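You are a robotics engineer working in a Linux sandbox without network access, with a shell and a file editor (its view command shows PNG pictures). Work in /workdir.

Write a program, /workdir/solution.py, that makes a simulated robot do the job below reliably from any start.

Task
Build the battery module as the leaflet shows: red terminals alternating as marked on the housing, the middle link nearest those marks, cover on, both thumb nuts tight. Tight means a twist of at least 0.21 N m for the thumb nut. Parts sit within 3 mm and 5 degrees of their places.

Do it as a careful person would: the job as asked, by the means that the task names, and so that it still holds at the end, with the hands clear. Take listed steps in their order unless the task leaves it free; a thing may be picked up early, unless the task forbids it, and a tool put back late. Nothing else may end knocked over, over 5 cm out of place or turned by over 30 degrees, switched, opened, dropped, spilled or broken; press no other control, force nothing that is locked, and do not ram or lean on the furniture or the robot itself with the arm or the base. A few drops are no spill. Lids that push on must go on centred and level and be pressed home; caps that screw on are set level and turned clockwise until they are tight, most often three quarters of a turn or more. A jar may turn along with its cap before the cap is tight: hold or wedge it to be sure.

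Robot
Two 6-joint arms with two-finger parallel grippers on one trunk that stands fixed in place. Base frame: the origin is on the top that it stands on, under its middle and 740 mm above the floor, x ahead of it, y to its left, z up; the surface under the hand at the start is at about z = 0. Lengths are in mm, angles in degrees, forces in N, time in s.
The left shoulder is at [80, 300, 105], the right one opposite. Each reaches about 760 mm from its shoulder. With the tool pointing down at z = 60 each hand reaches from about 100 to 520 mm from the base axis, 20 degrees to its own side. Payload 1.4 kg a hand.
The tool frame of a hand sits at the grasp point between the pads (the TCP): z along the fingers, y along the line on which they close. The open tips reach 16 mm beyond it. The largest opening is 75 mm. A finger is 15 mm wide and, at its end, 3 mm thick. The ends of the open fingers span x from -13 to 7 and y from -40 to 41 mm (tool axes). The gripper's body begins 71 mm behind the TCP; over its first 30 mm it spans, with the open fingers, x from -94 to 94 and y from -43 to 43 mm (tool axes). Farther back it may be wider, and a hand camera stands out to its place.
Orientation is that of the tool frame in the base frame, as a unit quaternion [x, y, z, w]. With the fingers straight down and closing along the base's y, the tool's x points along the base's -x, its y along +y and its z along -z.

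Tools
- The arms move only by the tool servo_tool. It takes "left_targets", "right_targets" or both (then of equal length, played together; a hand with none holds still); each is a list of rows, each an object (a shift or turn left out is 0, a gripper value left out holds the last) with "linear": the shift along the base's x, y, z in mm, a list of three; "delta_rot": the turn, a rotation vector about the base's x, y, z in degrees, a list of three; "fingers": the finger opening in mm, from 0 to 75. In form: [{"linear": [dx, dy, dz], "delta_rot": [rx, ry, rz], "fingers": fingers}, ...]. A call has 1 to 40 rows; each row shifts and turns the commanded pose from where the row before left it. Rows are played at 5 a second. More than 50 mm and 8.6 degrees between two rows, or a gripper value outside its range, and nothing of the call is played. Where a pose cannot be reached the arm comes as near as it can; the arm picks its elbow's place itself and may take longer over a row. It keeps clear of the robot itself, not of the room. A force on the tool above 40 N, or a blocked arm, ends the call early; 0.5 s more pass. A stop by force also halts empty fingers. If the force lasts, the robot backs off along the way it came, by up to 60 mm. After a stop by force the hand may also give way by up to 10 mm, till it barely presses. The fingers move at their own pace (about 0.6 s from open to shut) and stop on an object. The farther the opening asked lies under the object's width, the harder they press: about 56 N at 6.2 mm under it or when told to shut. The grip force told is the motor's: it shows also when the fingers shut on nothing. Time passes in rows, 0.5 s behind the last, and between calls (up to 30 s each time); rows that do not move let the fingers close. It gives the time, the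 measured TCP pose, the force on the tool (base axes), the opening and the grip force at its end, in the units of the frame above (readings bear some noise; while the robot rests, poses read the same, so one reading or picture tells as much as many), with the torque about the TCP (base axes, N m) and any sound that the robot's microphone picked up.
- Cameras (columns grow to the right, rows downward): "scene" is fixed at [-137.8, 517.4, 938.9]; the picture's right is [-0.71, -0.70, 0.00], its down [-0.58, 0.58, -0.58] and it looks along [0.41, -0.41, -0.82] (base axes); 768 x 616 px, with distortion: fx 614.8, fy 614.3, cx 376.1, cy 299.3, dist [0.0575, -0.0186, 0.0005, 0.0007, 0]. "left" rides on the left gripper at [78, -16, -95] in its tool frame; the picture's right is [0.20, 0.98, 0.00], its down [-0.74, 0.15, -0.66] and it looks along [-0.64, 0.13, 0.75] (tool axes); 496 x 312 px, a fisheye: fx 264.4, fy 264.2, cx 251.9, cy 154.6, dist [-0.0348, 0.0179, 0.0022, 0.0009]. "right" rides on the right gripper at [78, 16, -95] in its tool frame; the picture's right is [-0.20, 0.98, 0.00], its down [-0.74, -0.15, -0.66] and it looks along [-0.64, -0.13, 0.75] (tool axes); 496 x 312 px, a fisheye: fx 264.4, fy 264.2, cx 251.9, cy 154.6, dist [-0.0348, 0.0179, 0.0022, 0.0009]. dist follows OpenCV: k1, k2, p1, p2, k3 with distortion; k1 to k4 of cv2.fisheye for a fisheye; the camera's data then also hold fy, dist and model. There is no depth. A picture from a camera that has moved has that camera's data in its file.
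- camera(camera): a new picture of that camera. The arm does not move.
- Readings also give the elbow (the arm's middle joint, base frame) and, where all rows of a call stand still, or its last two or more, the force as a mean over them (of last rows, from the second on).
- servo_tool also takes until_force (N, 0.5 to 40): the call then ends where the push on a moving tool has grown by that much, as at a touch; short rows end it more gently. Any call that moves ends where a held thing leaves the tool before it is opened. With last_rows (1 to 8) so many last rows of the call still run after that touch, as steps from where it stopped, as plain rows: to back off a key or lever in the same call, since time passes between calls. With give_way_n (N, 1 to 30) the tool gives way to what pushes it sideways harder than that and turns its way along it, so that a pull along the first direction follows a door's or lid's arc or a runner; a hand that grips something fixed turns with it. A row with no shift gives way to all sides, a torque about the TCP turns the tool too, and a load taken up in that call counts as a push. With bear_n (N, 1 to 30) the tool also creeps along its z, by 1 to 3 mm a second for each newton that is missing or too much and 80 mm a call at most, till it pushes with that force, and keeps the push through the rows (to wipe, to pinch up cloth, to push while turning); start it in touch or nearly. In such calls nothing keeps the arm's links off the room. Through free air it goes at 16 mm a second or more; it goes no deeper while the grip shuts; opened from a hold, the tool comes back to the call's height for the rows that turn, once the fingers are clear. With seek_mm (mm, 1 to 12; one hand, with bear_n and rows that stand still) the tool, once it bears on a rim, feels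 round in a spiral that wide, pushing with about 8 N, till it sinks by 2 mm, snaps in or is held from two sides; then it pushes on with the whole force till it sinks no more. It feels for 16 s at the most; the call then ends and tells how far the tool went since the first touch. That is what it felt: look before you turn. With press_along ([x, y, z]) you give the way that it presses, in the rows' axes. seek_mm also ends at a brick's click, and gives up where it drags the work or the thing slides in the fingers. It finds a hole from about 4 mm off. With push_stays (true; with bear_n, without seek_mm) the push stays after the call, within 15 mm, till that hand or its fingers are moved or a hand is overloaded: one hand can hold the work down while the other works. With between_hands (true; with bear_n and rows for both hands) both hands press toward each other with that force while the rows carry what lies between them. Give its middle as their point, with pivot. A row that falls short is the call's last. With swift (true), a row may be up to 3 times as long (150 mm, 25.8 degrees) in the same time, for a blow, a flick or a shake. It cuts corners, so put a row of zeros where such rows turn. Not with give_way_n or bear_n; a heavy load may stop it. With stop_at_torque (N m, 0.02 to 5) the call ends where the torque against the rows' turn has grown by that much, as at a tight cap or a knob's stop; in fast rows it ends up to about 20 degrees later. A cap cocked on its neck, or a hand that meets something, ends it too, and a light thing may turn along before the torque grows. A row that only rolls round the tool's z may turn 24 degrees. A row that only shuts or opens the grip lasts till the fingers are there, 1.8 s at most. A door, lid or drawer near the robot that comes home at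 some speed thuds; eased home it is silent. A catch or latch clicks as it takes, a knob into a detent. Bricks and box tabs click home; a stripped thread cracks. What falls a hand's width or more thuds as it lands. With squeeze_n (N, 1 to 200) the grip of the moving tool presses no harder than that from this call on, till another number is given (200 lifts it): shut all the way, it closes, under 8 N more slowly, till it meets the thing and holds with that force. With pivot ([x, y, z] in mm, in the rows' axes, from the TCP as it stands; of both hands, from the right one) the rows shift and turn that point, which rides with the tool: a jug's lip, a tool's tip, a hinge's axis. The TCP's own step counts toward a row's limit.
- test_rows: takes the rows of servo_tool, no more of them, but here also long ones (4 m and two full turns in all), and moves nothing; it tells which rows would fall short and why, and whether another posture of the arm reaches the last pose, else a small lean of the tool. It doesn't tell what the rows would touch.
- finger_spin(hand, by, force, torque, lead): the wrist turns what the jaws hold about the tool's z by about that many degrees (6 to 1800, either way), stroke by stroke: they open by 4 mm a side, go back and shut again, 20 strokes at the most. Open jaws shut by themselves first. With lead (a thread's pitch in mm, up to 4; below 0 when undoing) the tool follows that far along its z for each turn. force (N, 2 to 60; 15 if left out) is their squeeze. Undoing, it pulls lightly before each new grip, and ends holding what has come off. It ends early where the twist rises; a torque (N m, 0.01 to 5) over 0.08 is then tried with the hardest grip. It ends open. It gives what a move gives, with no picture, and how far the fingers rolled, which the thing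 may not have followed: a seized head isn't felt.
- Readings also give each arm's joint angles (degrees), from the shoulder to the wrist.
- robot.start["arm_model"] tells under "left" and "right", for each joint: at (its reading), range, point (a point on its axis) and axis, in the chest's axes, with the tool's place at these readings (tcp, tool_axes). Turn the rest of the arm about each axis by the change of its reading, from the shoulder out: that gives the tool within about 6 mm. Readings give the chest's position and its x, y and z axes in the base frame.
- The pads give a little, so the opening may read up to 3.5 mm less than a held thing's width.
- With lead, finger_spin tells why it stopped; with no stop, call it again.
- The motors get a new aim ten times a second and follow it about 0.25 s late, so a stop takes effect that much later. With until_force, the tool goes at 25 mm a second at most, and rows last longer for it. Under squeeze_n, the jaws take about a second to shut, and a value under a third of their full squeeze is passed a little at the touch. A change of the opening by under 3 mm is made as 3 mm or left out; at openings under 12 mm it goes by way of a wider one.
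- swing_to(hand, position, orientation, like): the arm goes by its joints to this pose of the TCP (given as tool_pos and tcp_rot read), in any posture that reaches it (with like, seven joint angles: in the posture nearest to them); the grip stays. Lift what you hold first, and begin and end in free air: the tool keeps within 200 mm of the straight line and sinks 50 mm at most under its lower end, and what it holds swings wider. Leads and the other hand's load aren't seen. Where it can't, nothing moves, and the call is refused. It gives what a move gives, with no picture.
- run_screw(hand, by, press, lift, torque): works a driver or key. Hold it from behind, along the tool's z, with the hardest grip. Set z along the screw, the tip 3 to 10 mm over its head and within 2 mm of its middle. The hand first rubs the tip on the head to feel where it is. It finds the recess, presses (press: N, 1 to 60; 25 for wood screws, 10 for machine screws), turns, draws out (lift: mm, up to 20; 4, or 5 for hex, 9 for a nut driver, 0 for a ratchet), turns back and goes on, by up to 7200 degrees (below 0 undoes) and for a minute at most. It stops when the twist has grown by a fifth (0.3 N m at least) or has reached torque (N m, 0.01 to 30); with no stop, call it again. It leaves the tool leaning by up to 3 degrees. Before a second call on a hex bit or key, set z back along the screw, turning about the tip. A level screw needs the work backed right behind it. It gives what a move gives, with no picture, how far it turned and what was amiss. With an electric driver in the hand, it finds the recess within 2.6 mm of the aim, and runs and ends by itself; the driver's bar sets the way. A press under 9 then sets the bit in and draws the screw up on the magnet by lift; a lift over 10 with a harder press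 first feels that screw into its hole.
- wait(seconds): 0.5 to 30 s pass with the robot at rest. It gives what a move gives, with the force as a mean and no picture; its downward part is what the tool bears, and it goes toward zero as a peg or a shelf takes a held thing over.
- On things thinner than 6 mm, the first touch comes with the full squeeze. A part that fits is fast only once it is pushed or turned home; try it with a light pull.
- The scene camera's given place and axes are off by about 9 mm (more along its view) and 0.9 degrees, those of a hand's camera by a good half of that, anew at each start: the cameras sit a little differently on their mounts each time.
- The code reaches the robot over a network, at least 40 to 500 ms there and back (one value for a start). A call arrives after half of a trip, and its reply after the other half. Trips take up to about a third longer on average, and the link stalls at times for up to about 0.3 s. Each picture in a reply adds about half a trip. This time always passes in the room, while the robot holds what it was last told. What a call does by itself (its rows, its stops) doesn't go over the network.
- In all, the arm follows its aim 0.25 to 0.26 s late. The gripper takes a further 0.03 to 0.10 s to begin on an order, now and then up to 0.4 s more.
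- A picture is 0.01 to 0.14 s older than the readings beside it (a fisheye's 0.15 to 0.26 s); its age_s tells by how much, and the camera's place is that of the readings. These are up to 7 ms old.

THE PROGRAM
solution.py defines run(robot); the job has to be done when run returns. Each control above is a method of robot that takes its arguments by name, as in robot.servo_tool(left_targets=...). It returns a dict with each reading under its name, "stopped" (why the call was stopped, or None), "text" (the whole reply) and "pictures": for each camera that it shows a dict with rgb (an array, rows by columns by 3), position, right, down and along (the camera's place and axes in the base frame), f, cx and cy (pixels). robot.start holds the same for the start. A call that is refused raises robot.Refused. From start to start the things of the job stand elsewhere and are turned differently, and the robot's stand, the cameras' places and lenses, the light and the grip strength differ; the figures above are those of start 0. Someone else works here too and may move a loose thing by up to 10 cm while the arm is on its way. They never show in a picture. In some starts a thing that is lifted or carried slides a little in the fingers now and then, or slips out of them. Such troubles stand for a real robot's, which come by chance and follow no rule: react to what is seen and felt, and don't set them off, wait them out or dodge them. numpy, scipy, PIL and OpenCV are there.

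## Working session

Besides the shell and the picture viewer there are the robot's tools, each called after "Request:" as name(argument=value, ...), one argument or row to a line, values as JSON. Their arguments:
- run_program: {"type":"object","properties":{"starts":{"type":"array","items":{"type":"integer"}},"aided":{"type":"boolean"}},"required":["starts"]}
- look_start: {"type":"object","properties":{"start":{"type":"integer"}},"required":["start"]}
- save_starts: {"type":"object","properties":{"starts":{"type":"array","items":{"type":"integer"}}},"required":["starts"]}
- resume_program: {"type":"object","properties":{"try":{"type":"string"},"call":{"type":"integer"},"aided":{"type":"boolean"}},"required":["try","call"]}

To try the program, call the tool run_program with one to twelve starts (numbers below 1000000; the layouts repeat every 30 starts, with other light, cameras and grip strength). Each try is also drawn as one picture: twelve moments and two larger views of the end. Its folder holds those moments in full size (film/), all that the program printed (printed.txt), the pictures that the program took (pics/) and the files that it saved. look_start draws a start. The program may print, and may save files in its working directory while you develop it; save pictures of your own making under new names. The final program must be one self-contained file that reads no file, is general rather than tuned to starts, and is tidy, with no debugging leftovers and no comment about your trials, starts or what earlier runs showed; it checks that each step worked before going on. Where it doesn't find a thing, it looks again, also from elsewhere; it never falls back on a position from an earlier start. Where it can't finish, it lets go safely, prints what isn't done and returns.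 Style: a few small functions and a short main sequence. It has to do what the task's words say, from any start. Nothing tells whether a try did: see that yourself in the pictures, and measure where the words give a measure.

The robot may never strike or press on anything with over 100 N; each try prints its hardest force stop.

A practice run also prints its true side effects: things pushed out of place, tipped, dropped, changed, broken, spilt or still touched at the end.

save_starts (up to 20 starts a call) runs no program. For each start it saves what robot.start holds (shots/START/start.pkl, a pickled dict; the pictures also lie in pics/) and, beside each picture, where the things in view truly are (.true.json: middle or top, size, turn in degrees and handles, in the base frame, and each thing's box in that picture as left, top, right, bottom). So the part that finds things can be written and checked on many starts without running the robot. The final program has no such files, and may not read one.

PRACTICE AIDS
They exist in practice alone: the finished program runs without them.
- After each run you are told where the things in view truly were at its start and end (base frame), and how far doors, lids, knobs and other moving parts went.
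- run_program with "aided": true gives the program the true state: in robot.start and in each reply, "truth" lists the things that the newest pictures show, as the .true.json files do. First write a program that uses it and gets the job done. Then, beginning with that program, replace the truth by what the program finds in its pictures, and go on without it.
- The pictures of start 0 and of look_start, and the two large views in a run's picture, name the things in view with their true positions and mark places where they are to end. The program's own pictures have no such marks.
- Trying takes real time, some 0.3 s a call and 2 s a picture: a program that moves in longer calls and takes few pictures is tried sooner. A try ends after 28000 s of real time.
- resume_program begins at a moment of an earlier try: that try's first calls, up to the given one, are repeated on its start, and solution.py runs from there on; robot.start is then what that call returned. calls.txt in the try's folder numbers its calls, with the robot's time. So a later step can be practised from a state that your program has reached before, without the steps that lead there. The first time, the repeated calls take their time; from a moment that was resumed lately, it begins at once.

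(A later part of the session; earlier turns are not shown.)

```bash
cd /workdir/src; cat d_view.py e_arm.py
```

```text
# ---------------------------------------------------------------- pictures

# Middle and half width of the hue, then the ranges of saturation and of value.
COLOURS = {
    TABLE: (143, 35, .13, .5, .15, 2), STEEL: (0, 999, -1, .18, .25, 2), BLACK: (0, 999, -1, .5, -1, .32),
    AMBER: (37, 8, .6, 2, .3, 2), RED: (0, 11, .4, 2, .2, 2), BLUE: (214, 20, .45, 2, .1, 2),
    TAN: (42, 14, .2, .53, .12, 2), ORANGE: (18, 10, .45, 2, .16, 2), COPPER: (26, 18, .24, 2, .15, 2),
    BRASS: (60, 30, .35, .75, .1, 2), YELLOW: (49, 10, .46, 2, .35, 2), PAPER: (0, 999, -1, .22, .55, 9)}
TABLE_GREEN = np.array([.375, .49, .42])


def balance(rgb, gain):
    """The gain that gives the mat its true green, or the given gain if too little of the mat shows."""
    pixels = cv2.blur(rgb, (3, 3))[::4, ::4].reshape(-1, 3).astype(np.float32)
    red, green, blue = pixels.T
    mat = pixels[(green > 1.18 * red) & (green > 1.02 * blue) & (green > 30)]
    return TABLE_GREEN / np.median(mat, 0) if len(mat) > 400 else gain


def colour_maps(image):
    """For each colour, how well each pixel has it."""
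    def ramp(x):
        return np.clip(x + .5, 0, 1)

    hue, sat, val = cv2.split(cv2.cvtColor(cv2.GaussianBlur(image, (0, 0), .8), cv2.COLOR_RGB2HSV))
    maps = np.full((OTHER + 1,) + hue.shape, .5, np.float32)
    for colour, (middle, spread, sat_low, sat_high, val_low, val_high) in COLOURS.items():
        maps[colour] = (ramp((spread - abs((hue - middle + 180) % 360 - 180)) / 8)
                        * ramp((sat - sat_low) / .12) * ramp((sat_high - sat) / .12)
                        * ramp((val - val_low) / .1) * ramp((val_high - val) / .1))
    return maps


def sample(image, pixels):
    pixels = pixels.astype(np.float32)
    return cv2.remap(image, pixels[..., 0], pixels[..., 1], cv2.INTER_LINEAR, borderMode=cv2.BORDER_REPLICATE)


class View:
    """A picture with its lens, the camera's pose and what of the robot stood in front of it."""

    def __init__(self, picture, arm=None):
        self.arm, self.postures, self.blockers = arm, {}, []
        self.gain = balance(picture['rgb'], arm.lens.gain if arm else 1 / 255)
        self.image = (picture['rgb'] * self.gain).astype(np.float32)
        self.maps = colour_maps(self.image)
        self.size = np.array(self.image.shape[1::-1])
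        self.fisheye = picture['model'] == 'fisheye'
        self.dist = np.array(picture['dist'], float)
        self.focal = np.array([picture['f'], picture['fy']])
        self.centre = np.array([picture['cx'], picture['cy']])
        axes = np.column_stack([picture['right'], picture['down'], picture['along']])
        self.pose = frame(picture['position'], Rotation.from_matrix(axes).as_matrix())

    def project(self, points):
        """The pixels of points in the camera's frame."""
        x, y, z = np.moveaxis(points, -1, 0)
        k = self.dist
        if self.fisheye:
            radius = np.hypot(x, y) + 1e-9
            angle = np.arctan2(radius, z)
            scale = angle * np.polyval([*k[3::-1], 1], angle ** 2) / radius
            return np.stack([x * scale, y * scale], -1) * self.focal + self.centre
        x, y = x / np.maximum(z, 1e-3), y / np.maximum(z, 1e-3)
        square = np.minimum(x * x + y * y, 3)
        scale = np.polyval([k[4], k[1], k[0], 1], square) + 2 * k[2] * y + 2 * k[3] * x
        return np.stack([x * scale + k[3] * square, y * scale + k[2] * square], -1) * self.focal + self.centre

    def rays(self, pixels):
        """Unit rays through the pixels, in the camera's frame."""
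        flat = (np.reshape(pixels, (-1, 1, 2)) - self.centre) / self.focal
        undistort = cv2.fisheye.undistortPoints if self.fisheye else cv2.undistortPoints
        flat = undistort(flat, np.eye(3), self.dist)[:, 0]
        return unit(np.c_[flat, np.ones(len(flat))])

    def covers(self, points):
        pixels = self.project(points)
        return ((pixels > 3) & (pixels < self.size - 4)).all(-1) & (points[..., 2] > 15)

    def cast(self, rays, things):
        """Depth and colour of what the rays meet first among the things and the robot."""
        depths, colours = np.full(len(rays), np.inf), np.full(len(rays), TABLE)
        for model, pose in self.blockers + [(thing.model, inv(self.pose) @ thing.pose) for thing in things]:
            near = np.flatnonzero(norm(np.cross(rays, carry(pose, model.middle)), axis=1) < model.radius)
            if len(near):
                depth, colour = model.cast(pose, rays[near])
                colours[near] = np.where(depth < depths[near], colour, colours[near])
                depths[near] = np.minimum(depth, depths[near])
        return depths, colours

    def depths(self, things):
        """The depth of the nearest thing round every sixth pixel."""
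        grid = np.stack(np.meshgrid(*(np.arange(0, side + 6, 6.) for side in self.size)), -1)
        depths = self.cast(self.rays(grid), things)[0].reshape(grid.shape[:2])
        return cv2.erode(np.minimum(depths, 1e4).astype(np.float32), np.ones((3, 3)))

    def sees(self, points, things):
        """The pixels of points in the room, and whether the view of each is free."""
        points = carry(inv(self.pose), points)
        pixels = self.project(points)
        return pixels, self.covers(points) & (sample(self.depths(things), pixels / 6) > norm(points, axis=-1) - 10)


class Outline:
    """Points along the visible colour borders of a thing, with their pixels and outward normals."""

    def __init__(self, view, thing, scene, spacing=4):
        self.view, pose = view, inv(view.pose) @ thing.pose
        starts, ends, left, right = thing.model.edges.transpose(1, 0, 2)
        sight = starts - inv(pose)[:3, 3]
        rims = np.flatnonzero(((left * sight).sum(1) < 0) != ((right * sight).sum(1) < 0))
        lengths = norm(view.project(carry(pose, starts[rims])) - view.project(carry(pose, ends[rims])), axis=1)
        counts = np.clip(np.round(lengths / spacing), lengths > 1.2, 60).astype(int)
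        edge = np.repeat(rims, counts)
        share = np.concatenate([(np.arange(count) + .5) / count for count in counts] + [[]])
        local = starts[edge] + (ends - starts)[edge] * share[:, None]
        points, colours = carry(pose, local), thing.model.edge_colours[edge]
        along = unit((ends - starts)[edge]) @ pose[:3, :3].T
        outward = np.cross(points, along)
        outward = unit(outward * (outward * ((left + right)[edge] @ pose[:3, :3].T)).sum(1, keepdims=True))
        rays = unit(unit(points) + np.multiply.outer([0, 1.6, -1.6], outward) / view.focal[0])
        depths, met = (found.reshape(3, -1) for found in view.cast(rays.reshape(-1, 3), scene))
        depths = depths - norm(points, axis=1)
        keep = view.covers(points) & (depths[0] > -.7) & (depths[1] > -12) & (colours != BULK)
        keep &= (met[1] != colours) & (met[2] == colours) & ((met[1] != BULK) | (depths[1] > 20))
        self.edge, self.share = edge[keep], share[keep]
        self.worth = 1.5 / (1 + np.bincount(self.edge)[self.edge] / 4)
        self.local, self.points, self.colours = local[keep], points[keep], colours[keep]
        self.pixels = view.project(self.points)
        self.tangents = unit(view.project(self.points + .05 * along[keep]) - self.pixels)
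        normals = self.tangents[:, ::-1] * (-1, 1)
        away = view.project(self.points + .05 * outward[keep]) - self.pixels
        self.normals = normals * np.sign((normals * away).sum(1, keepdims=True))

    def gaps(self, reach):
        """How far outward the picture's edge lies from each point (pixels), and how sure that is."""
        steps = np.arange(-reach - 3, reach + 3.1, .5)
        lines = self.pixels[:, None] + steps[:, None] * self.normals[:, None]
        profile = sum(sample(self.view.image, lines + k * self.tangents[:, None]) for k in (-1, 0, 1)) / 3
        slope = norm(profile[:, 2:] - profile[:, :-2], axis=2)
        before, here, after = slope[:, 4:-6], slope[:, 5:-5], slope[:, 6:-4]
        own = np.zeros(lines.shape[:2])
        for colour in set(self.colours):
            own[self.colours == colour] = sample(self.view.maps[colour], lines[self.colours == colour])
        match, steps = own[:, 2:-10] * (1 - own[:, 10:-2]), steps[6:-6]
        score = ((here >= before) & (here >= after)) * np.minimum(here / .05, 1) ** 2 * here ** .5
        score *= (match + .03) * np.exp(-.5 * (steps / reach) ** 2)
        best = np.arange(len(score)), score.argmax(1)
        gaps = steps[best[1]] + .25 * (before - after)[best] / np.minimum((before + after - 2 * here)[best], -1e-6)
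        weights = np.minimum(here[best] / .06, 1) * np.minimum(2 * match[best] + .1, 1) * (score[best] > 0)
        return gaps * (weights > 0), weights

    def contrast(self, pose):
        """For an array of poses of the thing: how many points have its colour inside and not outside."""
        pixels, total = self.view.project(carry(inv(self.view.pose) @ pose, self.local)), np.zeros(len(pose))
        for colour, step in itertools.product(set(self.colours), (-3.5, -1.5, 1.5, 3.5)):
            spots = (pixels + step * self.normals)[:, self.colours == colour]
            total -= np.sign(step) * sample(self.view.maps[colour], spots).sum(1) * (.15 if colour == STEEL else .5)
        return total

    def slopes(self, thing):
        """How far the points move outward (pixels) for small steps of the camera and of the thing."""
        moved = self.view.project(self.points + .01 * np.eye(3)[:, None]) - self.pixels
        push = (moved * self.normals).sum(2).T / .01
        own = push @ (inv(self.view.pose) @ thing.pose)[:3, :3]
        return (-np.c_[push, np.radians(np.cross(self.points, push))],
                np.c_[own, np.radians(np.cross(self.local, own))])


def fit(views, things, scene, doubts, reaches=(8, 6, 4, 3, 2)):
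    """Moves cameras and things, as far as their doubts allow, till outlines and edges agree.

    Returns for each pair of view and thing how many outline points agree and how many there are.
    """
    items = list(views) + list(things)
    starts = [item.pose for item in items]
    stiffness = np.concatenate([np.maximum(doubts.get(item, np.zeros(6)), 1e-3) ** -2. for item in items])
    for reach in reaches:
        rows, spans = [np.zeros((0, 6 * len(items) + 3))], {}
        for view, thing in itertools.product(views, things):
            outline = Outline(view, thing, scene)
            first = sum(map(len, rows))
            spans[view, thing] = slice(first, first + len(outline.points))
            if len(outline.points):
                slopes = np.zeros((len(outline.points), len(items), 6))
                slopes[:, items.index(view)], slopes[:, items.index(thing)] = outline.slopes(thing)
                rows.append(np.column_stack([slopes.reshape(len(slopes), -1), *outline.gaps(reach), outline.worth]))
        rows = np.vstack(rows)
        slopes, (gaps, weights, worth) = rows[:, :-3], rows[:, -3:].T
        moved = np.concatenate([to_step(inv(start) @ item.pose) for start, item in zip(starts, items)])
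        misses = gaps
        for scale in reach / np.array([1, 1.5, 2, 2.5, 2.5]):
            pull = slopes.T * (2 * worth * weights / (1 + (misses / scale) ** 2) ** 2)
            steps = np.linalg.solve(pull @ slopes + np.diag(stiffness), pull @ gaps - stiffness * moved)
            misses = gaps - slopes @ steps
        for item, step in zip(items, steps.reshape(-1, 6)):
            item.pose = item.pose @ to_pose(step)
    good = weights * (abs(misses) < 1)
    return {pair: (good[span].sum(), len(good[span])) for pair, span in spans.items()}


def scan(views, thing, scene, reach, turns, count=13, plane=None):
    """Shifts and turns the thing, on the bench or in this frame's plane, to where its colours show best."""
    plane = shift(*thing.pose[:3, 3]) if plane is None else plane
    steps = (np.unique(np.linspace(-end, end, count)) for end in np.broadcast_to(reach, 2))
    shifts = np.array([plane @ shift(x, y) @ inv(plane) for x, y in itertools.product(*steps)])
    start, best = thing.pose, (-np.inf, None)
    for angle in turns:
        thing.pose = plane @ turn(2, angle) @ inv(plane) @ start
        poses = shifts @ thing.pose
        scores = sum(Outline(view, thing, scene + [thing], 5).contrast(poses) for view in views)
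        best = max(best, (scores.max(), poses[scores.argmax()]), key=lambda pair: pair[0])
    thing.pose = best[1]


def swivel(view, thing, scene, reach=6):
    """Turns a camera whose aim is only roughly known till the thing's colours show best."""
    steps = np.linspace(-reach, reach, 25)
    sight = unit((inv(view.pose) @ thing.pose)[:3, 3])
    across = unit(np.cross(sight, (0, 1, 0)))
    spins = np.array(list(itertools.product(steps, steps, steps[2::5]))) @ [across, np.cross(sight, across), sight]
    cameras = np.tile(view.pose, (len(spins), 1, 1))
    cameras[:, :3, :3] = view.pose[:3, :3] @ Rotation.from_rotvec(spins, degrees=True).as_matrix()
    scores = Outline(view, thing, scene, 7).contrast(view.pose @ inv(cameras) @ thing.pose)
    view.pose = cameras[scores.argmax()]


# ---------------------------------------------------------------- arms

JOINTS = [((0, 0, 0), 2), ((20, 0, 0), 1), ((0, 0, 264), 1), ((-60, 0, 245), 1), ((0, 0, 74), 0), ((0, 0, 0), 2)]
TOOL = shift(44, 0, 166.3)
LIMITS = np.array([[-140, -88, 16, -88, -88, -118], [140, 118, 175, 88, 88, 118]])
FRICTION = np.array([.42, .85, .9, .68, .6, .52])
# How far the base, the joints' zeros and the tool may be from where the readings have them.
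ARM_DOUBT = np.array([15, 15, 8, 1, 1.5, 2.5, 1, 2, 2, 3, 3, 3, 1.5, 1.5, 1.5, .5, .5, .5])


def chain(angles):
    """The frames of the six joints and of the tool, from the shoulder."""
    frames = [np.eye(4)]
    for (offset, axis), angle in zip(JOINTS, np.moveaxis(angles, -1, 0)):
        frames.append(frames[-1] @ shift(*offset) @ turn(axis, angle))
    return frames[1:] + [frames[-1] @ TOOL]


def unchain(pose):
    """The joint angles for tool poses seen from the shoulder; nan where they are too far."""
    x, y, z = np.moveaxis((pose @ inv(TOOL))[..., :3, 3], -1, 0)
    bearing = np.arctan2(y, x)
    axes = turn(2, -np.degrees(bearing)) @ pose
    pitch = np.arctan2(axes[..., 0, 2], axes[..., 2, 2]) % (2 * np.pi)
    out, up = np.hypot(x, y) - 20 - 74 * np.sin(pitch), z - 74 * np.cos(pitch)
    upper, fore = 264, np.hypot(60, 245)
    cosine = (out ** 2 + up ** 2 - upper ** 2 - fore ** 2) / (2 * upper * fore)
    bend = np.arccos(np.where(abs(cosine) < 1, cosine, np.nan))
    shoulder = np.arctan2(out, up) - np.arctan2(fore * np.sin(bend), upper + fore * cosine)
    elbow = bend + np.arctan2(60, 245)
    return np.degrees(np.stack([bearing, shoulder, elbow, pitch - shoulder - elbow, np.arcsin(-axes[..., 1, 2]),
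                                np.arctan2(axes[..., 1, 0], axes[..., 1, 1])], -1))


def slack(angles):
    """Degrees left to the nearest joint limit."""
    return np.nan_to_num(np.minimum(angles - LIMITS[0], LIMITS[1] - angles).min(-1), nan=-99)


def aim(heading, tilt):
    """The tool pointing down, then tilted so that the fingers lead toward the heading."""
    return turn(2, heading) @ turn(1, 180 - tilt)


def ease(count):
    """Shares of a way that start and end slowly."""
    return .5 - .5 * np.cos(np.linspace(0, np.pi, count + 1))


class Arm:
    """One arm: its calibration, its readings and moves that allow for its joints' friction."""

    def __init__(self, robot, side):
        self.robot, self.side, self.sign = robot, side, 1 if side == 'left' else -1
        self.base = shift(60, 300 * self.sign, 105)
        self.errors, self.sightings, self.places = np.zeros(18), [], []
        self.drift = np.eye(4)
        self.bias, self.load, self.grip, self.other = np.zeros(6), None, None, None
        self.read(robot.start)
        self.command, self.stopped = self.reading, False
        self.lens = View(robot.start['pictures'][side])
        self.mount = inv(self.reading) @ self.lens.pose

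    def read(self, reply):
        """Takes the joint readings, sharpened by the finer reading of the tool's place."""
        joints = np.delete(reply[self.side + '_joint angles'], 2) - np.array([0, 0, 0, 0, 90, 0])
        joints[[0, 4, 5]] *= -self.sign
        places = (self.base @ chain(joints + np.vstack([np.zeros(6), .1 * np.eye(6)]))[-1])[:, :3, 3]
        slopes, miss = (places[1:] - places[0]) / .1, reply[self.side + '_tool_pos'] - places[0]
        self.angles = joints + np.linalg.solve(slopes @ slopes.T + 10 * np.eye(6), slopes @ miss)
        self.reply, self.reading = reply, self.base @ chain(self.angles)[-1]
        self.twist = reply[self.side + '_moment'][2]
        self.opening, self.force = reply[self.side + '_grip_width'], np.array(reply[self.side + '_contact_force'])
        if self.load:
            self.load.pose = self.tool() @ self.grip

    def frames(self, angles, errors=None):
        """The true frames of the joints and the tool at these readings."""
        base, zeros, tool = (self.errors if errors is None else errors).reshape(3, 6)
        shoulder = self.drift @ self.base @ to_pose(base)
        frames = [shoulder @ pose for pose in chain(angles + zeros)]
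        return frames[:-1] + [frames[-1] @ to_pose(tool)]

    def tool(self, angles=None):
        return self.frames(self.angles if angles is None else angles)[-1]

    def solve(self, pose):
        base, zeros, tool = self.errors.reshape(3, 6)
        return unchain(inv(self.drift @ self.base @ to_pose(base)) @ pose @ inv(to_pose(tool))) - zeros

    def anchor(self, view=None):
        """Takes what a fitted view tells of the hand's true pose, for small moves; no view forgets it."""
        self.drift = view.pose @ inv(self.tool() @ self.mount) @ self.drift if view else np.eye(4)

    def pieces(self, angles, opening):
        """The arm's models with their poses: links from the base on, gripper, camera, fingers."""
        *joints, tool = self.frames(angles)
        return (list(zip(LINKS, joints)) + [(GRIPPER, tool), (CAMERA, tool @ self.mount)]
                + [(FINGERS[sign], tool @ shift(y=sign * opening / 2)) for sign in BOTH])

    def body(self, angles=None):
        pieces = self.pieces(self.angles if angles is None else angles, self.opening)
        return [Thing('arm', pose, model) for model, pose in pieces]

    def calibrate(self):
        """Fits the arm's errors to its sightings: joint readings, true camera pose and landmark."""
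        angles, seen, marks = (np.array(column) for column in zip(*self.sightings))

        def misses(errors):
            cameras = self.frames(angles, errors)[-1] @ self.mount
            return to_step(inv(marks) @ cameras @ inv(seen) @ marks) / (1, 1, 1, .3, .3, .3)

        for scale in (50, 10, 4, 2, 2, 2):
            now = misses(self.errors)
            slopes = np.array([(misses(self.errors + step / 100) - now).ravel() for step in np.diag(ARM_DOUBT)]) * 100
            pull = slopes / np.repeat(1 + (now ** 2).mean(1) / scale ** 2, 6)
            steps = np.linalg.solve(pull @ slopes.T + np.eye(len(pull)), pull @ now.ravel() + self.errors / ARM_DOUBT)
            self.errors = self.errors - steps * ARM_DOUBT

    def play(self, path, **options):
        """Commands these joint angles, one row each, or more where a row would be too long."""
        rows = []
        for goal in self.base @ chain(np.clip(path + self.bias, LIMITS[0] + .5, LIMITS[1] - .5))[-1]:
            step = np.r_[goal[:3, 3] - self.command[:3, 3], to_step(goal @ inv(self.command))[3:]]
            count = int(max(norm(step[:3]) / 48, norm(step[3:]) / 8.2)) + 1
            rows += [{'linear': list(step[:3] / count), 'delta_rot': list(step[3:] / count)}] * count
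            self.command = goal
        for first in range(0, len(rows), 40):
            self.send(rows[first:first + 40], **options)

    def send(self, rows, **options):
        reply = self.robot.servo_tool(**{self.side + '_targets': rows}, **options)
        self.read(reply)
        self.other.read(reply)
        if reply['stopped'] or any('out of reach' in name for name in reply):
            self.command, self.stopped = self.reading, True
            raise Trouble(reply['stopped'] or 'a move fell short')
        if self.load and self.opening < 1.5:
            raise Trouble(f'the {self.load.kind} has slipped out')

    def follow(self, path, shake=0, touching=False, **options):
        """Moves along a path of joint angles, each joint led by its friction.

        A fading shake of that many rows at the end frees the joints, so that they rest where they
        are told. Unless the tool is touching something, what is then missing is learnt as sag.
        """
        path = np.array(path)
        if slack(path).min() < 0:
            raise Trouble('a move is out of reach')
        speeds = np.gradient(path, axis=0)
        speeds *= np.ptp(path, axis=0).max() / (abs(speeds).max(1, keepdims=True) + 1e-9)
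        led = path + FRICTION * np.clip(speeds / .3, -1, 1)
        waves = np.linspace(2.1, .7, shake) * (-1) ** np.arange(shake)
        rest = path[-1] + np.outer(np.r_[waves, 0], FRICTION * (1, 1, -1, 1, 1, 1)) if shake else led[-1]
        self.play(np.vstack([led, rest]), **options)
        if shake and not touching and self.stopped:
            # A stop has reset the commanded pose; where the arm now rests tells what it became.
            self.command, self.stopped = self.base @ chain(self.angles + self.bias)[-1], False
        elif not touching and not self.stopped and norm(self.force) < 9:
            self.bias += (.7 if shake else .5) * np.clip(path[-1] - self.angles, -3, 3)

    def sweep(self, *stops):
        """The path from here through these joint angles, at travelling speed."""
        corners = np.array([self.angles, *stops])
        moves = norm(np.diff(self.tool(corners)[:, :3, 3], axis=0), axis=1) / 42
        turns = abs(np.diff(corners, axis=0)).max(1) / 8
        times = np.r_[0, np.cumsum(np.maximum(moves, turns) + 1e-6)]
        moments = ease(int(times[-1] * 1.4) + 2) * times[-1]
        return np.column_stack([np.interp(moments, times, column) for column in corners.T])

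    def line(self, goal, pace=10):
        """The path that takes the tool straight to the goal, by about that many mm a row."""
        start = self.tool()
        step = to_step(inv(start) @ goal)
        count = int(max(norm(step[:3]) / pace, norm(step[3:]) / 4)) + 1
        return self.solve(np.array([blend(start, goal, share) for share in ease(count)]))

    def settle(self, goal, within=1.2):
        """Goes straight to the goal and corrects till the tool is there; its height matters less."""
        for _ in range(4):
            miss = (goal - self.tool())[:3, 3] * (1, 1, .5)
            if norm(miss) < within and apart(goal, self.tool())[1] < .3 + within / 2:
                break
            self.follow(self.line(goal), shake=12)

    def set_fingers(self, opening, squeeze=200):
        self.send([{'fingers': opening}, {}], squeeze_n=squeeze)
```

```bash
cd /workdir/src; cat f_plan.py
```

```text
# ---------------------------------------------------------------- planning

RANDOM = np.random.default_rng(0)
PINCH = shift(-3, 0, 7)
# Height of the pinch, headings, width, opening for the approach, and how far over its seat it is let go.
GRASPS = {
    'separator': [(72, (90, 270), 4, 24, 0)],
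    'cell': [(89, (90, 270), 26, 48, 17), (89, (90, 270), 26, 48, 0), (85, (0, 180), 56, 75, 0)],
    'link': [(14, (0, 180), 17, 36, 0), (15, (90, 270), 17, 36, 0)],
    'cover': [(19, (0, 180), 12, 40, 0), (19, (90, 270), 60, 75, 0)],
    'nut': [(15, range(0, 360, 15), 27.5, 50, 0)]}
# The turn after which a part looks the same.
PERIOD = {'separator': 180, 'cell': 360, 'link': 180, 'cover': 180, 'nut': 15}
# The heights over its seat at which a part is lined up, and the height below which it has entered.
STAGES = {'separator': [47], 'cell': [106, 47], 'link': [18], 'cover': [24], 'nut': [19]}
ENTERED = {'separator': 32, 'cell': 32, 'link': 5, 'cover': 9, 'nut': 9.3}
SPARE = 8
# A nut's turn per stroke, its pitch, and the torque in N m that it is given.
STROKE, THREAD, TIGHT = 100, 1, .4
# Scores are negative; a move that scores less than FAIR is better made by way of a spot on the bench.
FAIR = -14
Hold = namedtuple('Hold', 'key pose width opening drop back skew cost')
Move = namedtuple('Move', 'score arm part take leave goal')


def gap(points, things, far=40):
    """The distance from each point to the nearest of the things, up to far."""
    gaps, low, high = np.full(len(points), float(far)), points.min(0), points.max(0)
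    for thing in things:
        middle = carry(thing.pose, thing.model.middle)
        if norm(middle - np.clip(middle, low, high)) < thing.model.radius + far:
            local = carry(inv(thing.pose), points)
            x, y, z = (abs(local - thing.model.middle) < thing.model.high - thing.model.middle + far).T
            near = np.flatnonzero(x & y & z)
            if len(near):
                gaps[near] = np.minimum(gaps[near], thing.model.distance(local[near]))
    return gaps


def clearance(arm, path, things, opening, load=None):
    """For each posture: the room left round the arm and its load, and the hand's height over the bench."""
    pieces = arm.pieces(path, opening) + ([(load.model, arm.tool(path) @ arm.grip)] if load else [])
    skins = [carry(pose, model.skin) for model, pose in pieces[1:]]
    points, hand = np.concatenate(skins, 1), np.concatenate(skins[4:], 1)
    margins = np.concatenate([np.full(len(model.skin), model.margin) for model, _ in pieces[1:]])
    # Near its own shoulder the arm's place is well known.
    margins = margins * np.clip(norm(points - arm.base[:3, 3], axis=2) / 150 - .2, 0, 1)
    gaps = np.minimum(gap(points.reshape(-1, 3), things).reshape(len(path), -1), points[..., 2] + 2)
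    # The wrist must not pass over the shoulder, where the arm would have to flip.
    room = np.minimum((gaps - margins).min(1), (inv(pieces[0][1]) @ pieces[4][1])[:, 0, 3] - 40)
    for model, pose in pieces[:2]:
        local = carry(inv(pose), hand[:, ::3]).reshape(-1, 3)
        room = np.minimum(room, model.distance(local).reshape(len(path), -1).min(1) - model.margin)
    return room, hand[..., 2].min(1)


def route(arm, goal, things):
    """A path to these joint angles that stays high and clear of the things."""
    def judge(vias):
        path = arm.sweep(*vias, goal)
        fine = np.vstack([path, (path[1:] + path[:-1]) / 2])
        room, height = clearance(arm, fine, things, arm.opening, arm.load)
        ways = np.minimum(*(abs(fine - end).max(1) for end in (arm.angles, goal)))
        least = min(room[0], room[len(path) - 1])
        shortfall = np.maximum(np.minimum(least + 1.5 * ways, 22) - room, 0)
        low = np.maximum(np.minimum(height[[0, len(path) - 1]].min() + 5 * ways, 130) - height, 0)
        return len(path) + (shortfall ** 2).sum() / 10 + low.sum() / 30, room.min() > min(least - 2, 8), path

    ends, middles = np.array([arm.angles, goal]), np.linspace(arm.angles, goal, 5)[[1, 3]]
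    raised = [arm.solve(step) for step in (shift(z=80) @ arm.tool(ends), arm.tool(ends) @ shift(z=-70))]
    raised = [np.clip(np.where(np.isnan(each), middles, each), LIMITS[0] + 2, LIMITS[1] - 2) for each in raised]
    guesses = [np.array([first[0], second[1]]) for first, second in itertools.product([middles, *raised], repeat=2)]
    (cost, safe, path), vias = min(((judge(vias), vias) for vias in guesses), key=lambda pair: pair[0][0])
    for count in range(200):
        if safe and (cost < len(path) + 2 or count > 24):
            return path
        change = RANDOM.normal((0, -.5, -.3, 0, 0, 0), 1, (2, 6)) * (8, 12, 12, 8, 6, 10) * RANDOM.uniform(.3, 1.5)
        trial = np.clip(vias + change[RANDOM.integers(2, size=2)], LIMITS[0] + 4, LIMITS[1] - 4)
        result = judge(trial)
        if result[0] < cost:
            vias, (cost, safe, path) = trial, result
    raise Trouble(f'the {arm.side} arm finds no free way')


@functools.cache
def holds(kind, cramped):
    """All ways to pinch a part. Holds with the same key differ only by the part's symmetry.

    Cramped holds are begun from closer by, or askew, so that the closing fingers turn the part.
    """
    return [Hold((height, heading % PERIOD[kind], tilt), shift(z=height) @ aim(heading, tilt) @ inv(PINCH), width,
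                 min(opening + abs(skew) * width / 32, 75), drop, back, skew,
                 abs(tilt - 15) / 12 + drop / 14 + (60 - back) / 20 + abs(skew) / 6)
            for height, headings, width, opening, drop in GRASPS[kind] if not (cramped and drop)
            for back in ((60, 30) if cramped else (60,))
            for skew in (range(-36, 37, 12) if cramped and 10 < width < 27 else (0,))
            for heading in headings for tilt in range(-38, 80, 4)]


def grasp(hold, pose):
    """The tool's pose for a hold on a part at this pose."""
    pinch = shift(*(pose @ hold.pose @ PINCH)[:3, 3])
    return shift(z=hold.drop) @ pinch @ turn(2, hold.skew) @ inv(pinch) @ pose @ hold.pose


def stops(hold, pose, rise, turns=()):
    """The tool poses for taking or leaving a part: drawn back, nearly there, there, lifted and turned."""
    tool = grasp(hold, pose)
    turned = [shift(z=above) @ pose @ turn(2, angle) @ hold.pose for angle in turns for above in (0, rise)]
    return np.array([tool @ shift(z=-hold.back), tool @ shift(z=-20), tool, shift(z=rise) @ tool, *turned])


def lift(kind, hold):
    """How far a part is lifted before it is carried off."""
    return 40 if kind == 'separator' else min(STAGES[kind][0], hold.back / 2)


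def options(arms, kind, pose, things, seated=False, cramped=False, keys=None):
    """For each arm and key, the best hold on a part at this pose, with its score."""
    found, turns = {}, (-STROKE / 2, -STROKE) if seated and kind == 'nut' else ()
    usable = [hold for hold in holds(kind, cramped) if seated or not hold.drop]
    poses = np.array([stops(hold, pose, STAGES[kind][0] + SPARE if seated else lift(kind, hold), turns) for hold in usable])
    for arm in arms:
        for hold, path in zip(usable, arm.solve(poses)):
            free, best = slack(path).min(), found.get((arm, hold.key), (-np.inf,))[0]
            if free > 1.5 and -hold.cost - 12 / free > best and (keys is None or (arm, hold.key) in keys):
                opening = hold.width + 6 if seated else hold.opening
                room = clearance(arm, path, things + arm.other.body()[:1], opening)[0].min()
                score = -hold.cost - 12 / free - 8 / (max(room, -1) + 1.5)
                if room > -1 and score > best:
                    found[arm, hold.key] = score, hold
    return found


def in_module(pose):
    return pose[2, 3] > FLOOR - 1


def top_score(found):
    return max((score for score, _ in found.values()), default=FAIR)


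def ways_to_take(arms, part, things):
    others = [thing for thing in things if thing is not part]
    found = options(arms, part.kind, part.pose, others)
    return found if top_score(found) > -4 else options(arms, part.kind, part.pose, others, cramped=True)


def best_move(part, takes, goal, leaves):
    """The best move of the part to the goal, given the options at both ends; its score tells if there is none."""
    moves = [Move(-np.inf, None, part, None, None, goal)]
    for arm, key in takes.keys() & leaves.keys():
        (first, take), (second, leave) = takes[arm, key], leaves[arm, key]
        if abs(take.skew) < 20 or not in_module(goal):
            moves.append(Move(first + second, arm, part, take, leave._replace(pose=take.pose), goal @ leave.pose @ inv(take.pose)))
    return max(moves, key=score_of)


def score_of(move):
    return move.score


def free_spots(bench, kind, things):
    """Random poses on the bench, well away from everything, where a part can be set down."""
    for _ in range(1500):
        pose = shift(*RANDOM.uniform((120, -520), (460, 520))) @ turn(2, RANDOM.uniform(0, 360))
        points = carry(pose, MODELS[kind].skin)
        x, y, _ = carry(inv(bench.housing.pose), points).T
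        bases = [arm.body()[0] for arm in bench.arms]
        if abs(x).max() < 550 and y.min() > -340 and gap(points, things, 60).min() > 45 and gap(points, bases, 120).min() > 110:
            yield pose


def open_seats(bench, kind):
    seats = [bench.housing.pose @ seat for seat in SEATS[kind]]
    return [seat for seat in seats if all(apart(seat, thing.seat)[0] > 1 for thing in bench.module())]


def future(bench, kind):
    """The things as they will be once all parts of this kind are in the module."""
    kinds = list(SEATS)[:list(SEATS).index(kind) + 1]
    return ([thing for thing in bench.things if thing.kind not in kinds]
            + [Thing(each, bench.housing.pose @ seat) for each in kinds for seat in SEATS[each]])


def relay(bench, part, takes, seats):
    """A move of the part to a spot on the bench, if possible to one from which it can get to one of the seats."""
    things, best = future(bench, part.kind), best_move(part, {}, None, {})
    leaves = [options(bench.arms, part.kind, seat, [each for each in things if apart(each.pose, seat)[0] > 1], seated=True)
              for seat in seats]
    things = list({*things, *bench.things} - {part})
    for count, spot in enumerate(free_spots(bench, part.kind, things) if takes and part.kind != 'separator' else ()):
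        there = options(bench.arms, part.kind, spot, things, keys=set(takes).union(*leaves))
        first = best_move(part, takes, spot, there)
        onward = max(best_move(part, there, seat, leave).score for seat, leave in zip(seats, leaves))
        best = max(best, first._replace(score=min(first.score, max(onward, FAIR - 4)) - 4), key=score_of)
        if best.score > FAIR + 3 - count / 10:
            break
    return best


def put_aside(bench, move):
    """A move that stands the part, held as in this move, on some free spot of the bench."""
    part, key = move.part, (move.arm, move.take.key)
    for spot in free_spots(bench, part.kind, future(bench, part.kind) + bench.besides(part)):
        there = options(bench.arms, part.kind, spot, bench.besides(part), keys={key})
        aside = best_move(part, {key: (0, move.take)}, spot, there)
        if aside.arm:
            return aside
    raise Trouble(f'there is no room to put the {part.kind} down')


def rescue(bench, part):
    """A move for a part that the growing module would cut off, or None."""
    then = top_score(ways_to_take(bench.arms, part, future(bench, part.kind)))
    takes = ways_to_take(bench.arms, part, bench.things) if then < -5 else {}
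    if top_score(takes) > then + 2:
        move = relay(bench, part, takes, open_seats(bench, part.kind))
        return move if move.arm else None
    return None


def next_move(bench, kind, seats):
    """The next move of a loose part toward a seat. Parts that will get harder to take go first."""
    parts, things = bench.loose(kind), future(bench, kind)
    for arm in bench.arms:
        arm.anchor()
    takes = {part: ways_to_take(bench.arms, part, bench.things) for part in parts}
    leaves = [options(bench.arms, kind, seat, bench.besides(*parts), seated=True) for seat in seats]
    table = [[best_move(part, takes[part], seat, leave) for seat, leave in zip(seats, leaves)] for part in parts]
    plans = [[row[k] for row, k in zip(table, order)] for order in itertools.permutations(range(len(seats)))]
    plan = max(plans, key=lambda moves: sum(max(move.score, FAIR - 8) for move in moves))
    urgency = {part: top_score(takes[part]) - top_score(ways_to_take(bench.arms, part, things)) for part in parts}
    plan.sort(key=lambda move: -urgency[move.part] - max(move.score, FAIR - 8) / 4)
    for move in plan:
        if move.score < FAIR:
            move = max(move, relay(bench, move.part, takes[move.part], [move.goal]), key=score_of)
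        if move.arm:
            return move
    raise Trouble(f'no {kind} can be brought to its place')
```

```bash
cd /workdir/src; cat g_find.py h_bench.py
```

```text
# ---------------------------------------------------------------- finding things

GRID = np.stack(np.meshgrid(np.arange(-150, 850, 6.), np.arange(-800, 800, 6.)), -1)
# Doubts are standard deviations of a step in the thing's own frame.
STANDING = np.array([12, 12, 0, 0, 0, 12])
ROUGH_CAMERA = np.array([12, 12, 12, 3, 3, 3])
CAMERA_DOUBT = np.array([2, 2, 2, .4, .4, .4])
# The colour and height by which things are spotted, and the turns to try.
SIGNS = {'holder': (TAN, 70, range(0, 360, 10)), 'cell': (BLUE, 45, range(0, 360, 15)),
         'cover': (YELLOW, 5, range(0, 360, 5)), 'link': (ORANGE, 11, range(0, 180, 15)), 'nut': (BRASS, 12, [0])}
MARKS = {'housing': [(100 * i, 57 * j, 0) for i in BOTH for j in BOTH] + [(128 * i, 0, 0) for i in BOTH],
         'cover': [(82 * i, 0, 0) for i in BOTH]}


def grid_at(height):
    return np.dstack([GRID, np.full(GRID.shape[:2], height)])


def vote(views, colour, height, scene):
    """For each spot of the grid: the share of views with that colour there, and how many see it."""
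    total = count = 0
    for view in views:
        pixels, free = view.sees(grid_at(height), scene)
        total, count = total + free * sample(view.maps[colour], pixels), count + free
    return total / (count + .5), count


def peaks(votes, blur, marks):
    """The spots, best first, round which the blurred votes show these marks at some turn."""
    votes, match = np.log(cv2.GaussianBlur(votes, (0, 0), blur / 6) + .02), -np.inf
    for offsets in np.round(carry(turn(2, np.arange(0, 180, 4)), marks) / 6).astype(int):
        match = np.maximum(match, np.mean([np.roll(votes, -offset[:2], (1, 0)) for offset in offsets], axis=0))
    tops = (match == cv2.dilate(match, np.ones((7, 7)))) & (match > np.log(.045))
    return GRID[tops][np.argsort(-match[tops])]


def best_views(views, thing, scene, count=3):
    """The views that show most of the thing's outline."""
    sizes = [len(Outline(view, thing, scene + [thing]).points) for view in views]
    return [views[k] for k in np.argsort(sizes)[::-1][:count] if sizes[k] > 8]


def agreement(results, item):
    """The share of outline points that agree, over the pairs of a fit with this view or thing."""
    good, count = np.sum([result for pair, result in results.items() if item in pair], axis=0)
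    return good / (count + 8)


def refine(views, thing, scene, doubt=STANDING, reaches=(6, 4, 3, 2)):
    """Fits a thing to views that may each be a little off; returns its agreement."""
    views = [copy.copy(view) for view in views]
    doubts = {thing: doubt, **dict.fromkeys(views, CAMERA_DOUBT)}
    return agreement(fit(views, [thing], scene + [thing], doubts, reaches), thing)


def spot(kind, model, views, scene, count, area):
    """Up to that many new things of a kind that the views show within an area of the grid."""
    colour, height, turns = SIGNS[kind]
    votes, found = vote(views, colour, height, scene)[0] * area, []
    for place in peaks(votes, 16 if kind == 'holder' else 5, MARKS.get(kind, [(0, 0, 0)]))[:2 * count + 4]:
        thing, known = Thing(kind, shift(*place), model), scene + [other for _, other in found]
        chosen = best_views(views, thing, known)
        if chosen and gap(shift(*place, height)[None, :3, 3], known)[0] > 8:
            scan(chosen, thing, known, 48 if kind == 'holder' else 18, turns, 17 if kind == 'holder' else 11)
            quality = refine(chosen, thing, known)
            note('spot', kind, thing.pose, quality, len(chosen))
            if quality > .37:
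                found.append((quality, thing))
    return [thing for _, thing in sorted(found, key=lambda pair: -pair[0])[:count]]


def spot_housing(views):
    """The housing, known by its amber clamps, or None."""
    for place in peaks(vote(views, AMBER, 14, [])[0], 12, MARKS['housing'])[:3]:
        for view in map(copy.copy, best_views(views, Thing('housing', shift(*place) @ turn(2, -90)), [], 4)):
            housing = Thing('housing', shift(*place))
            scan([view], housing, [], 50, range(-180, 1, 10), 13)
            scan([view], housing, [], 12, range(-6, 7, 3), 7)
            results = fit([view], [housing], [housing], {view: ROUGH_CAMERA}, (12, 10, 8, 6, 4, 3, 2))
            note('housing', housing.pose, agreement(results, view))
            if agreement(results, view) > .5:
                return housing
    return None


def spot_wall(views, housing):
    """The wall behind the bench: it stands where the green mat ends."""
    green, count = vote(views, TABLE, 0, [housing])
    behind = carry(inv(housing.pose), grid_at(0))[..., 1]
    mat = cv2.erode(((green > .5) & (count > 1)).astype(np.uint8), np.ones((3, 3))) > 0
    return Thing('wall', housing.pose @ shift(y=np.percentile(behind[mat], 99.8) + 6))


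def spot_leaflet(views, housing):
    leaflet = Thing('leaflet', housing.pose @ shift(y=240))
    chosen = best_views(views, leaflet, [housing], 5)
    scan(chosen, leaflet, [housing], 130, range(-12, 13, 3), 33)
    quality = refine(chosen, leaflet, [housing])
    note('leaflet', leaflet.pose, quality)
    return leaflet if quality > .3 else None


def calibrate_mount(arm, views):
    """Finds where the camera sits on the hand from the outline of the fingers."""
    steps = []
    for view in map(copy.copy, views):
        fingers = [Thing('finger', shift(y=sign * view.postures[arm][1] / 2), FINGERS[sign]) for sign in BOTH]
        view.pose, view.blockers = arm.mount, []
        results = fit([view], fingers, fingers, {view: np.array([5, 5, 5, .4, .4, .4])}, (24, 24, 16, 12, 8, 6, 4, 3, 2))
        steps.append((agreement(results, view), to_step(inv(arm.mount) @ view.pose)))
    best = max(quality for quality, _ in steps)
    if best < .5:
        raise Trouble(f'the {arm.side} camera does not show its fingers')
    arm.mount = arm.mount @ to_pose(np.median([step for quality, step in steps if quality > best - .1], axis=0))


# ---------------------------------------------------------------- the bench

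class Bench:
    """The robot's arms and cameras, and what is known of the things in front of them."""

    def __init__(self, robot):
        self.robot, self.arms = robot, [Arm(robot, 'left'), Arm(robot, 'right')]
        self.arms[0].other, self.arms[1].other = self.arms[::-1]
        self.overview = View(robot.start['pictures']['scene']).pose
        self.housing, self.things, self.area, self.faults = None, [], None, []
        self.lost = [Thing('holder', shift())] + [Thing('separator', slot) for slot in SLOTS]
        self.lost += [Thing(kind, shift()) for kind, seats in SEATS.items() for _ in seats if kind != 'separator']

    def loose(self, kind):
        return [thing for thing in self.things if thing.kind == kind and thing.seat is None]

    def module(self):
        return [thing for thing in self.things if thing.seat is not None]

    def besides(self, *things):
        return [thing for thing in self.things if thing not in things]

    def group(self, thing):
        """The things that move with this one: the holder and its separators go together."""
        things = self.things + self.lost
        holder = next(each for each in things if each.kind == 'holder')
        rack = [holder] + [each for each in things if each.kind == 'separator'
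                           and min(apart(holder.pose @ slot, each.pose)[0] for slot in SLOTS) < 6]
        return rack if thing in rack else [thing]

    def lose(self, thing):
        group = self.group(thing)
        self.things, self.lost = self.besides(*group), self.lost + group

    def stage(self, view):
        """Sets a view's pose, and what of the robot it shows, from the arms' postures."""
        view.pose = view.arm.tool(view.postures[view.arm][0]) @ view.arm.mount if view.arm else self.overview
        view.blockers = [(model, inv(view.pose) @ pose) for arm, posture in view.postures.items()
                         for model, pose in arm.pieces(*posture) if (arm, model) != (view.arm, CAMERA)]
        return view

    def look(self, arm=None):
        """A new view from this arm's camera, or from the scene camera."""
        name = arm.side if arm else 'scene'
        view = View(self.robot.camera(camera=name)['pictures'][name], arm)
        view.postures = {each: (each.angles, each.opening) for each in self.arms}
        if arm:
            arm.places.append((arm.tool() @ arm.mount)[:3, 3])
        return self.stage(view)

    def travel(self, arm, goal):
        arm.anchor()
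        if slack(goal) < 0:
            raise Trouble('a place is out of reach')
        arm.follow(route(arm, goal, self.besides(arm.load) + arm.other.body()))

    def face(self, arm, points, distance, plan=None):
        """Brings the arm's camera to a new place where it sees the points well, from about that far.

        With a plan (postures that the other arm will take) it keeps out of their way, looks across
        the other camera's line of sight in the last of them, and may stay where it is.
        """
        def worth(local):
            ratio = norm(local, axis=-1) / distance
            return (sample(window, view.project(local)) > .9) * (local[..., 2] > 0) * ratio ** 2 / (.5 + ratio ** 4)

        view = copy.copy(arm.lens)
        view.arm, view.postures = arm, {arm: (arm.angles, arm.opening)}
        window = self.stage(view).depths([]) > 150
        window = cv2.erode(window.astype(np.float32), np.ones((5, 5)), borderValue=0)
        window = cv2.resize(window, None, fx=6, fy=6)
        postures, others = np.vstack([arm.angles, lookouts()]), [arm.other.angles, *(plan or [])]
        cameras = arm.tool(postures) @ arm.mount
        scores = np.concatenate([worth(carry(inv(part), points)).sum(1) for part in np.array_split(cameras, 16)])
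        liking = 1 - abs(postures - arm.angles).max(1) / 900
        for place in [] if plan else arm.places[-8:]:
            liking *= np.clip(norm(cameras[:, :3, 3] - place, axis=1) / 90, .1, 1)
        if plan:
            eyes = np.vstack([cameras[:, :3, 3], (arm.other.tool(plan[-1]) @ arm.other.mount)[:3, 3]])
            rays = unit(eyes - points.mean(0))
            liking *= 1.2 - (rays[:-1] @ rays[-1]) ** 2
        liking[0] *= 1.2
        things = self.things + [piece for angles in others for piece in arm.other.body(angles)]
        rooms, found = {}, []
        for k in [0, *np.argsort(-scores * liking)[:600], *range(1, 400)]:
            if sum(room > 22 for room in rooms.values()) < 24:
                rooms[k] = clearance(arm, postures[k][None], things, arm.opening)[0][0]
        enough = np.clip(max(rooms.values()) - 4, 0, 22)
        for k in [k for k in rooms if rooms[k] > enough][:24]:
            view.postures = {arm: (postures[k], arm.opening), arm.other: (others[-1], 30)}
            local = carry(inv(self.stage(view).pose), points)
            free = view.cast(unit(local), self.things)[0] > norm(local, axis=1) - 25
            found.append(((worth(local) * free).sum() * liking[k], k))
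        for _, k in sorted(found, reverse=True)[:4]:
            with contextlib.suppress(Trouble):
                return self.travel(arm, postures[k]) if k else None
        raise Trouble(f'the {arm.side} arm finds no place to look from')


@functools.cache
def lookouts():
    """Many postures that hold a camera high over the bench, looking down."""
    postures = RANDOM.uniform((-105, -65, 30, 20, -50, -100), (105, 55, 130, 83, 50, 100), (60000, 6))
    tool = chain(postures)[-1]
    x, y, z = tool[:, :3, 3].T
    return postures[(z > 70) & (z < 300) & (np.hypot(x, y) > 170) & (tool[:, 2, :3] @ (-.64, 0, .75) < -.4)]


def sightings(bench, views, rough=False):
    """The views that show the housing well, each with the camera's pose that this tells."""
    found = []
    for view in views:
        if len(Outline(view, bench.housing, bench.things).points) > 100:
            moved = copy.copy(view)
            if rough:
                swivel(moved, bench.housing, bench.things)
            results = fit([moved], [bench.housing], bench.things, {moved: ROUGH_CAMERA}, (10, 8, 6, 4, 3, 2))
            note('register', view.arm and view.arm.side, agreement(results, moved), inv(view.pose) @ moved.pose)
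            if agreement(results, moved) > .45:
                found.append((view, moved.pose))
    return found


def register(bench, views, rough=False):
    """Calibrates the arms and the scene camera on the housing in these views."""
    for view, pose in sightings(bench, views, rough):
        if view.arm:
            view.arm.sightings.append((view.postures[view.arm][0], pose, bench.housing.pose))
            view.arm.calibrate()
        else:
            bench.overview = pose


def first_views(bench, bearings):
    """Views from close over the arms' own bases, where nothing can be in the way."""
    views = []
    for arm in bench.arms:
        for bearing, heading in bearings:
            place = shift(*arm.base[:2, 3]) @ turn(2, bearing * arm.sign) @ shift(195, 0, 200)
            raised = [arm.angles - (0, 15, 0, 0, 0, 0)] if arm.tool()[2, 3] < 160 else []
            arm.follow(arm.sweep(*raised, arm.solve(place @ aim(heading * arm.sign, 15))))
            views.append(bench.look(arm))
    return views + [bench.look()]


def survey(bench):
    """Finds the housing and the furniture and calibrates the arms; returns the views taken."""
    views = first_views(bench, [(0, 0), (-60, 0), (-25, 0)])
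    for arm in bench.arms:
        calibrate_mount(arm, [view for view in views if view.arm is arm])
    bench.housing = spot_housing([bench.stage(view) for view in views])
    if not bench.housing:
        views += first_views(bench, [(-45, 25), (-10, -25)])
        bench.housing = spot_housing(views)
    if not bench.housing:
        raise Trouble('the housing is not in sight')
    bench.things = [bench.housing]
    steps = [to_step(view.pose @ inv(pose) @ bench.housing.pose) for view, pose in sightings(bench, views, True)]
    bench.housing.pose = to_pose(np.mean(steps, axis=0) * (1, 1, 0, 0, 0, 1))
    bench.housing.seat = bench.housing.pose
    register(bench, views, rough=True)
    leaflet = spot_leaflet([bench.stage(view) for view in views], bench.housing)
    if not leaflet:
        raise Trouble('the leaflet is not in sight')
    wall = spot_wall(views, bench.housing)
    middle = sum(arm.frames(arm.angles)[0][:2, 3] for arm in bench.arms) / 2
    bench.things += [leaflet, wall, Thing('mast', shift(*middle - (60, 0)))]
    x, y, _ = np.moveaxis(carry(inv(bench.housing.pose), grid_at(0)), -1, 0)
    reach = np.min([norm(GRID - arm.base[:2, 3], axis=2) for arm in bench.arms], axis=0)
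    free = gap(grid_at(2).reshape(-1, 3), bench.things).reshape(reach.shape) > 0
    bench.area = (abs(x) < 640) & (y > -430) & (reach > 60) & (reach < 760) & free
    for arm, side in itertools.product(bench.arms, (-130, 130, 0)):
        points = carry(bench.housing.pose, bench.housing.model.skin[::40])
        around = carry(bench.housing.pose @ shift(side, -.4 * abs(side)), bench.housing.model.skin[::40] * (1, 2, 0))
        bench.face(arm, np.vstack([points, around]), 330 if side else 250)
        views.append(bench.look(arm))
        register(bench, views[-1:], rough=len(arm.sightings) < 3)
    return [bench.stage(view) for view in views]


def recognise(bench, views, area):
    """Takes those of the lost things that the views show within an area back among the known ones."""
    for kind in SIGNS:
        groups = [bench.group(thing) for thing in bench.lost if thing.kind == kind]
        found = spot(kind, joined(groups[0]).model, views, bench.things, len(groups), area) if groups else []
        for group, thing in zip(groups, found):
            move_together(group, thing.pose)
            bench.things, bench.lost = bench.things + group, [each for each in bench.lost if each not in group]


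def explore(bench, arm, views, area):
    """A view of what the views show least of an area, and of spots that have a lost thing's colour."""
    points, seen, hints = grid_at(20)[::3, ::3][area[::3, ::3]], 0, 0
    for view in views:
        seen += view.sees(points[None], bench.things)[1][0] / (1 + (norm(points - view.pose[:3, 3], axis=1) / 550) ** 4)
    for kind in {thing.kind for thing in bench.lost} & set(SIGNS) if views else ():
        hints += cv2.blur(vote(views, *SIGNS[kind][:2], bench.things)[0], (3, 3))[::3, ::3][area[::3, ::3]] ** 2
    weights = np.exp(-1.5 * seen) + 100 * hints + np.zeros(len(points))
    chosen = RANDOM.choice(len(points), 400, p=weights / weights.sum())
    bench.face(arm, points[chosen], 330)
    return bench.look(arm)


def search(bench, views=()):
    """Looks from one place after another till no thing is lost; without views, first where it last was."""
    area = bench.area
    if bench.lost and not views:
        area = area & np.any([norm(GRID - thing.pose[:2, 3], axis=2) < 150 for thing in bench.lost], axis=0)
    for attempt in range(12):
        if views:
            recognise(bench, views, area)
        if not bench.lost:
            return
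        area = area if attempt < 4 and area.any() else bench.area
        for arm in bench.arms:
            if attempt > 1 or norm(GRID[area].mean(0) - arm.base[:2, 3]) < 620:
                with contextlib.suppress(Trouble):
                    views = [*views[-18:], explore(bench, arm, views, area)]
    raise Trouble('not in sight: ' + ', '.join(thing.kind for thing in bench.lost))
```

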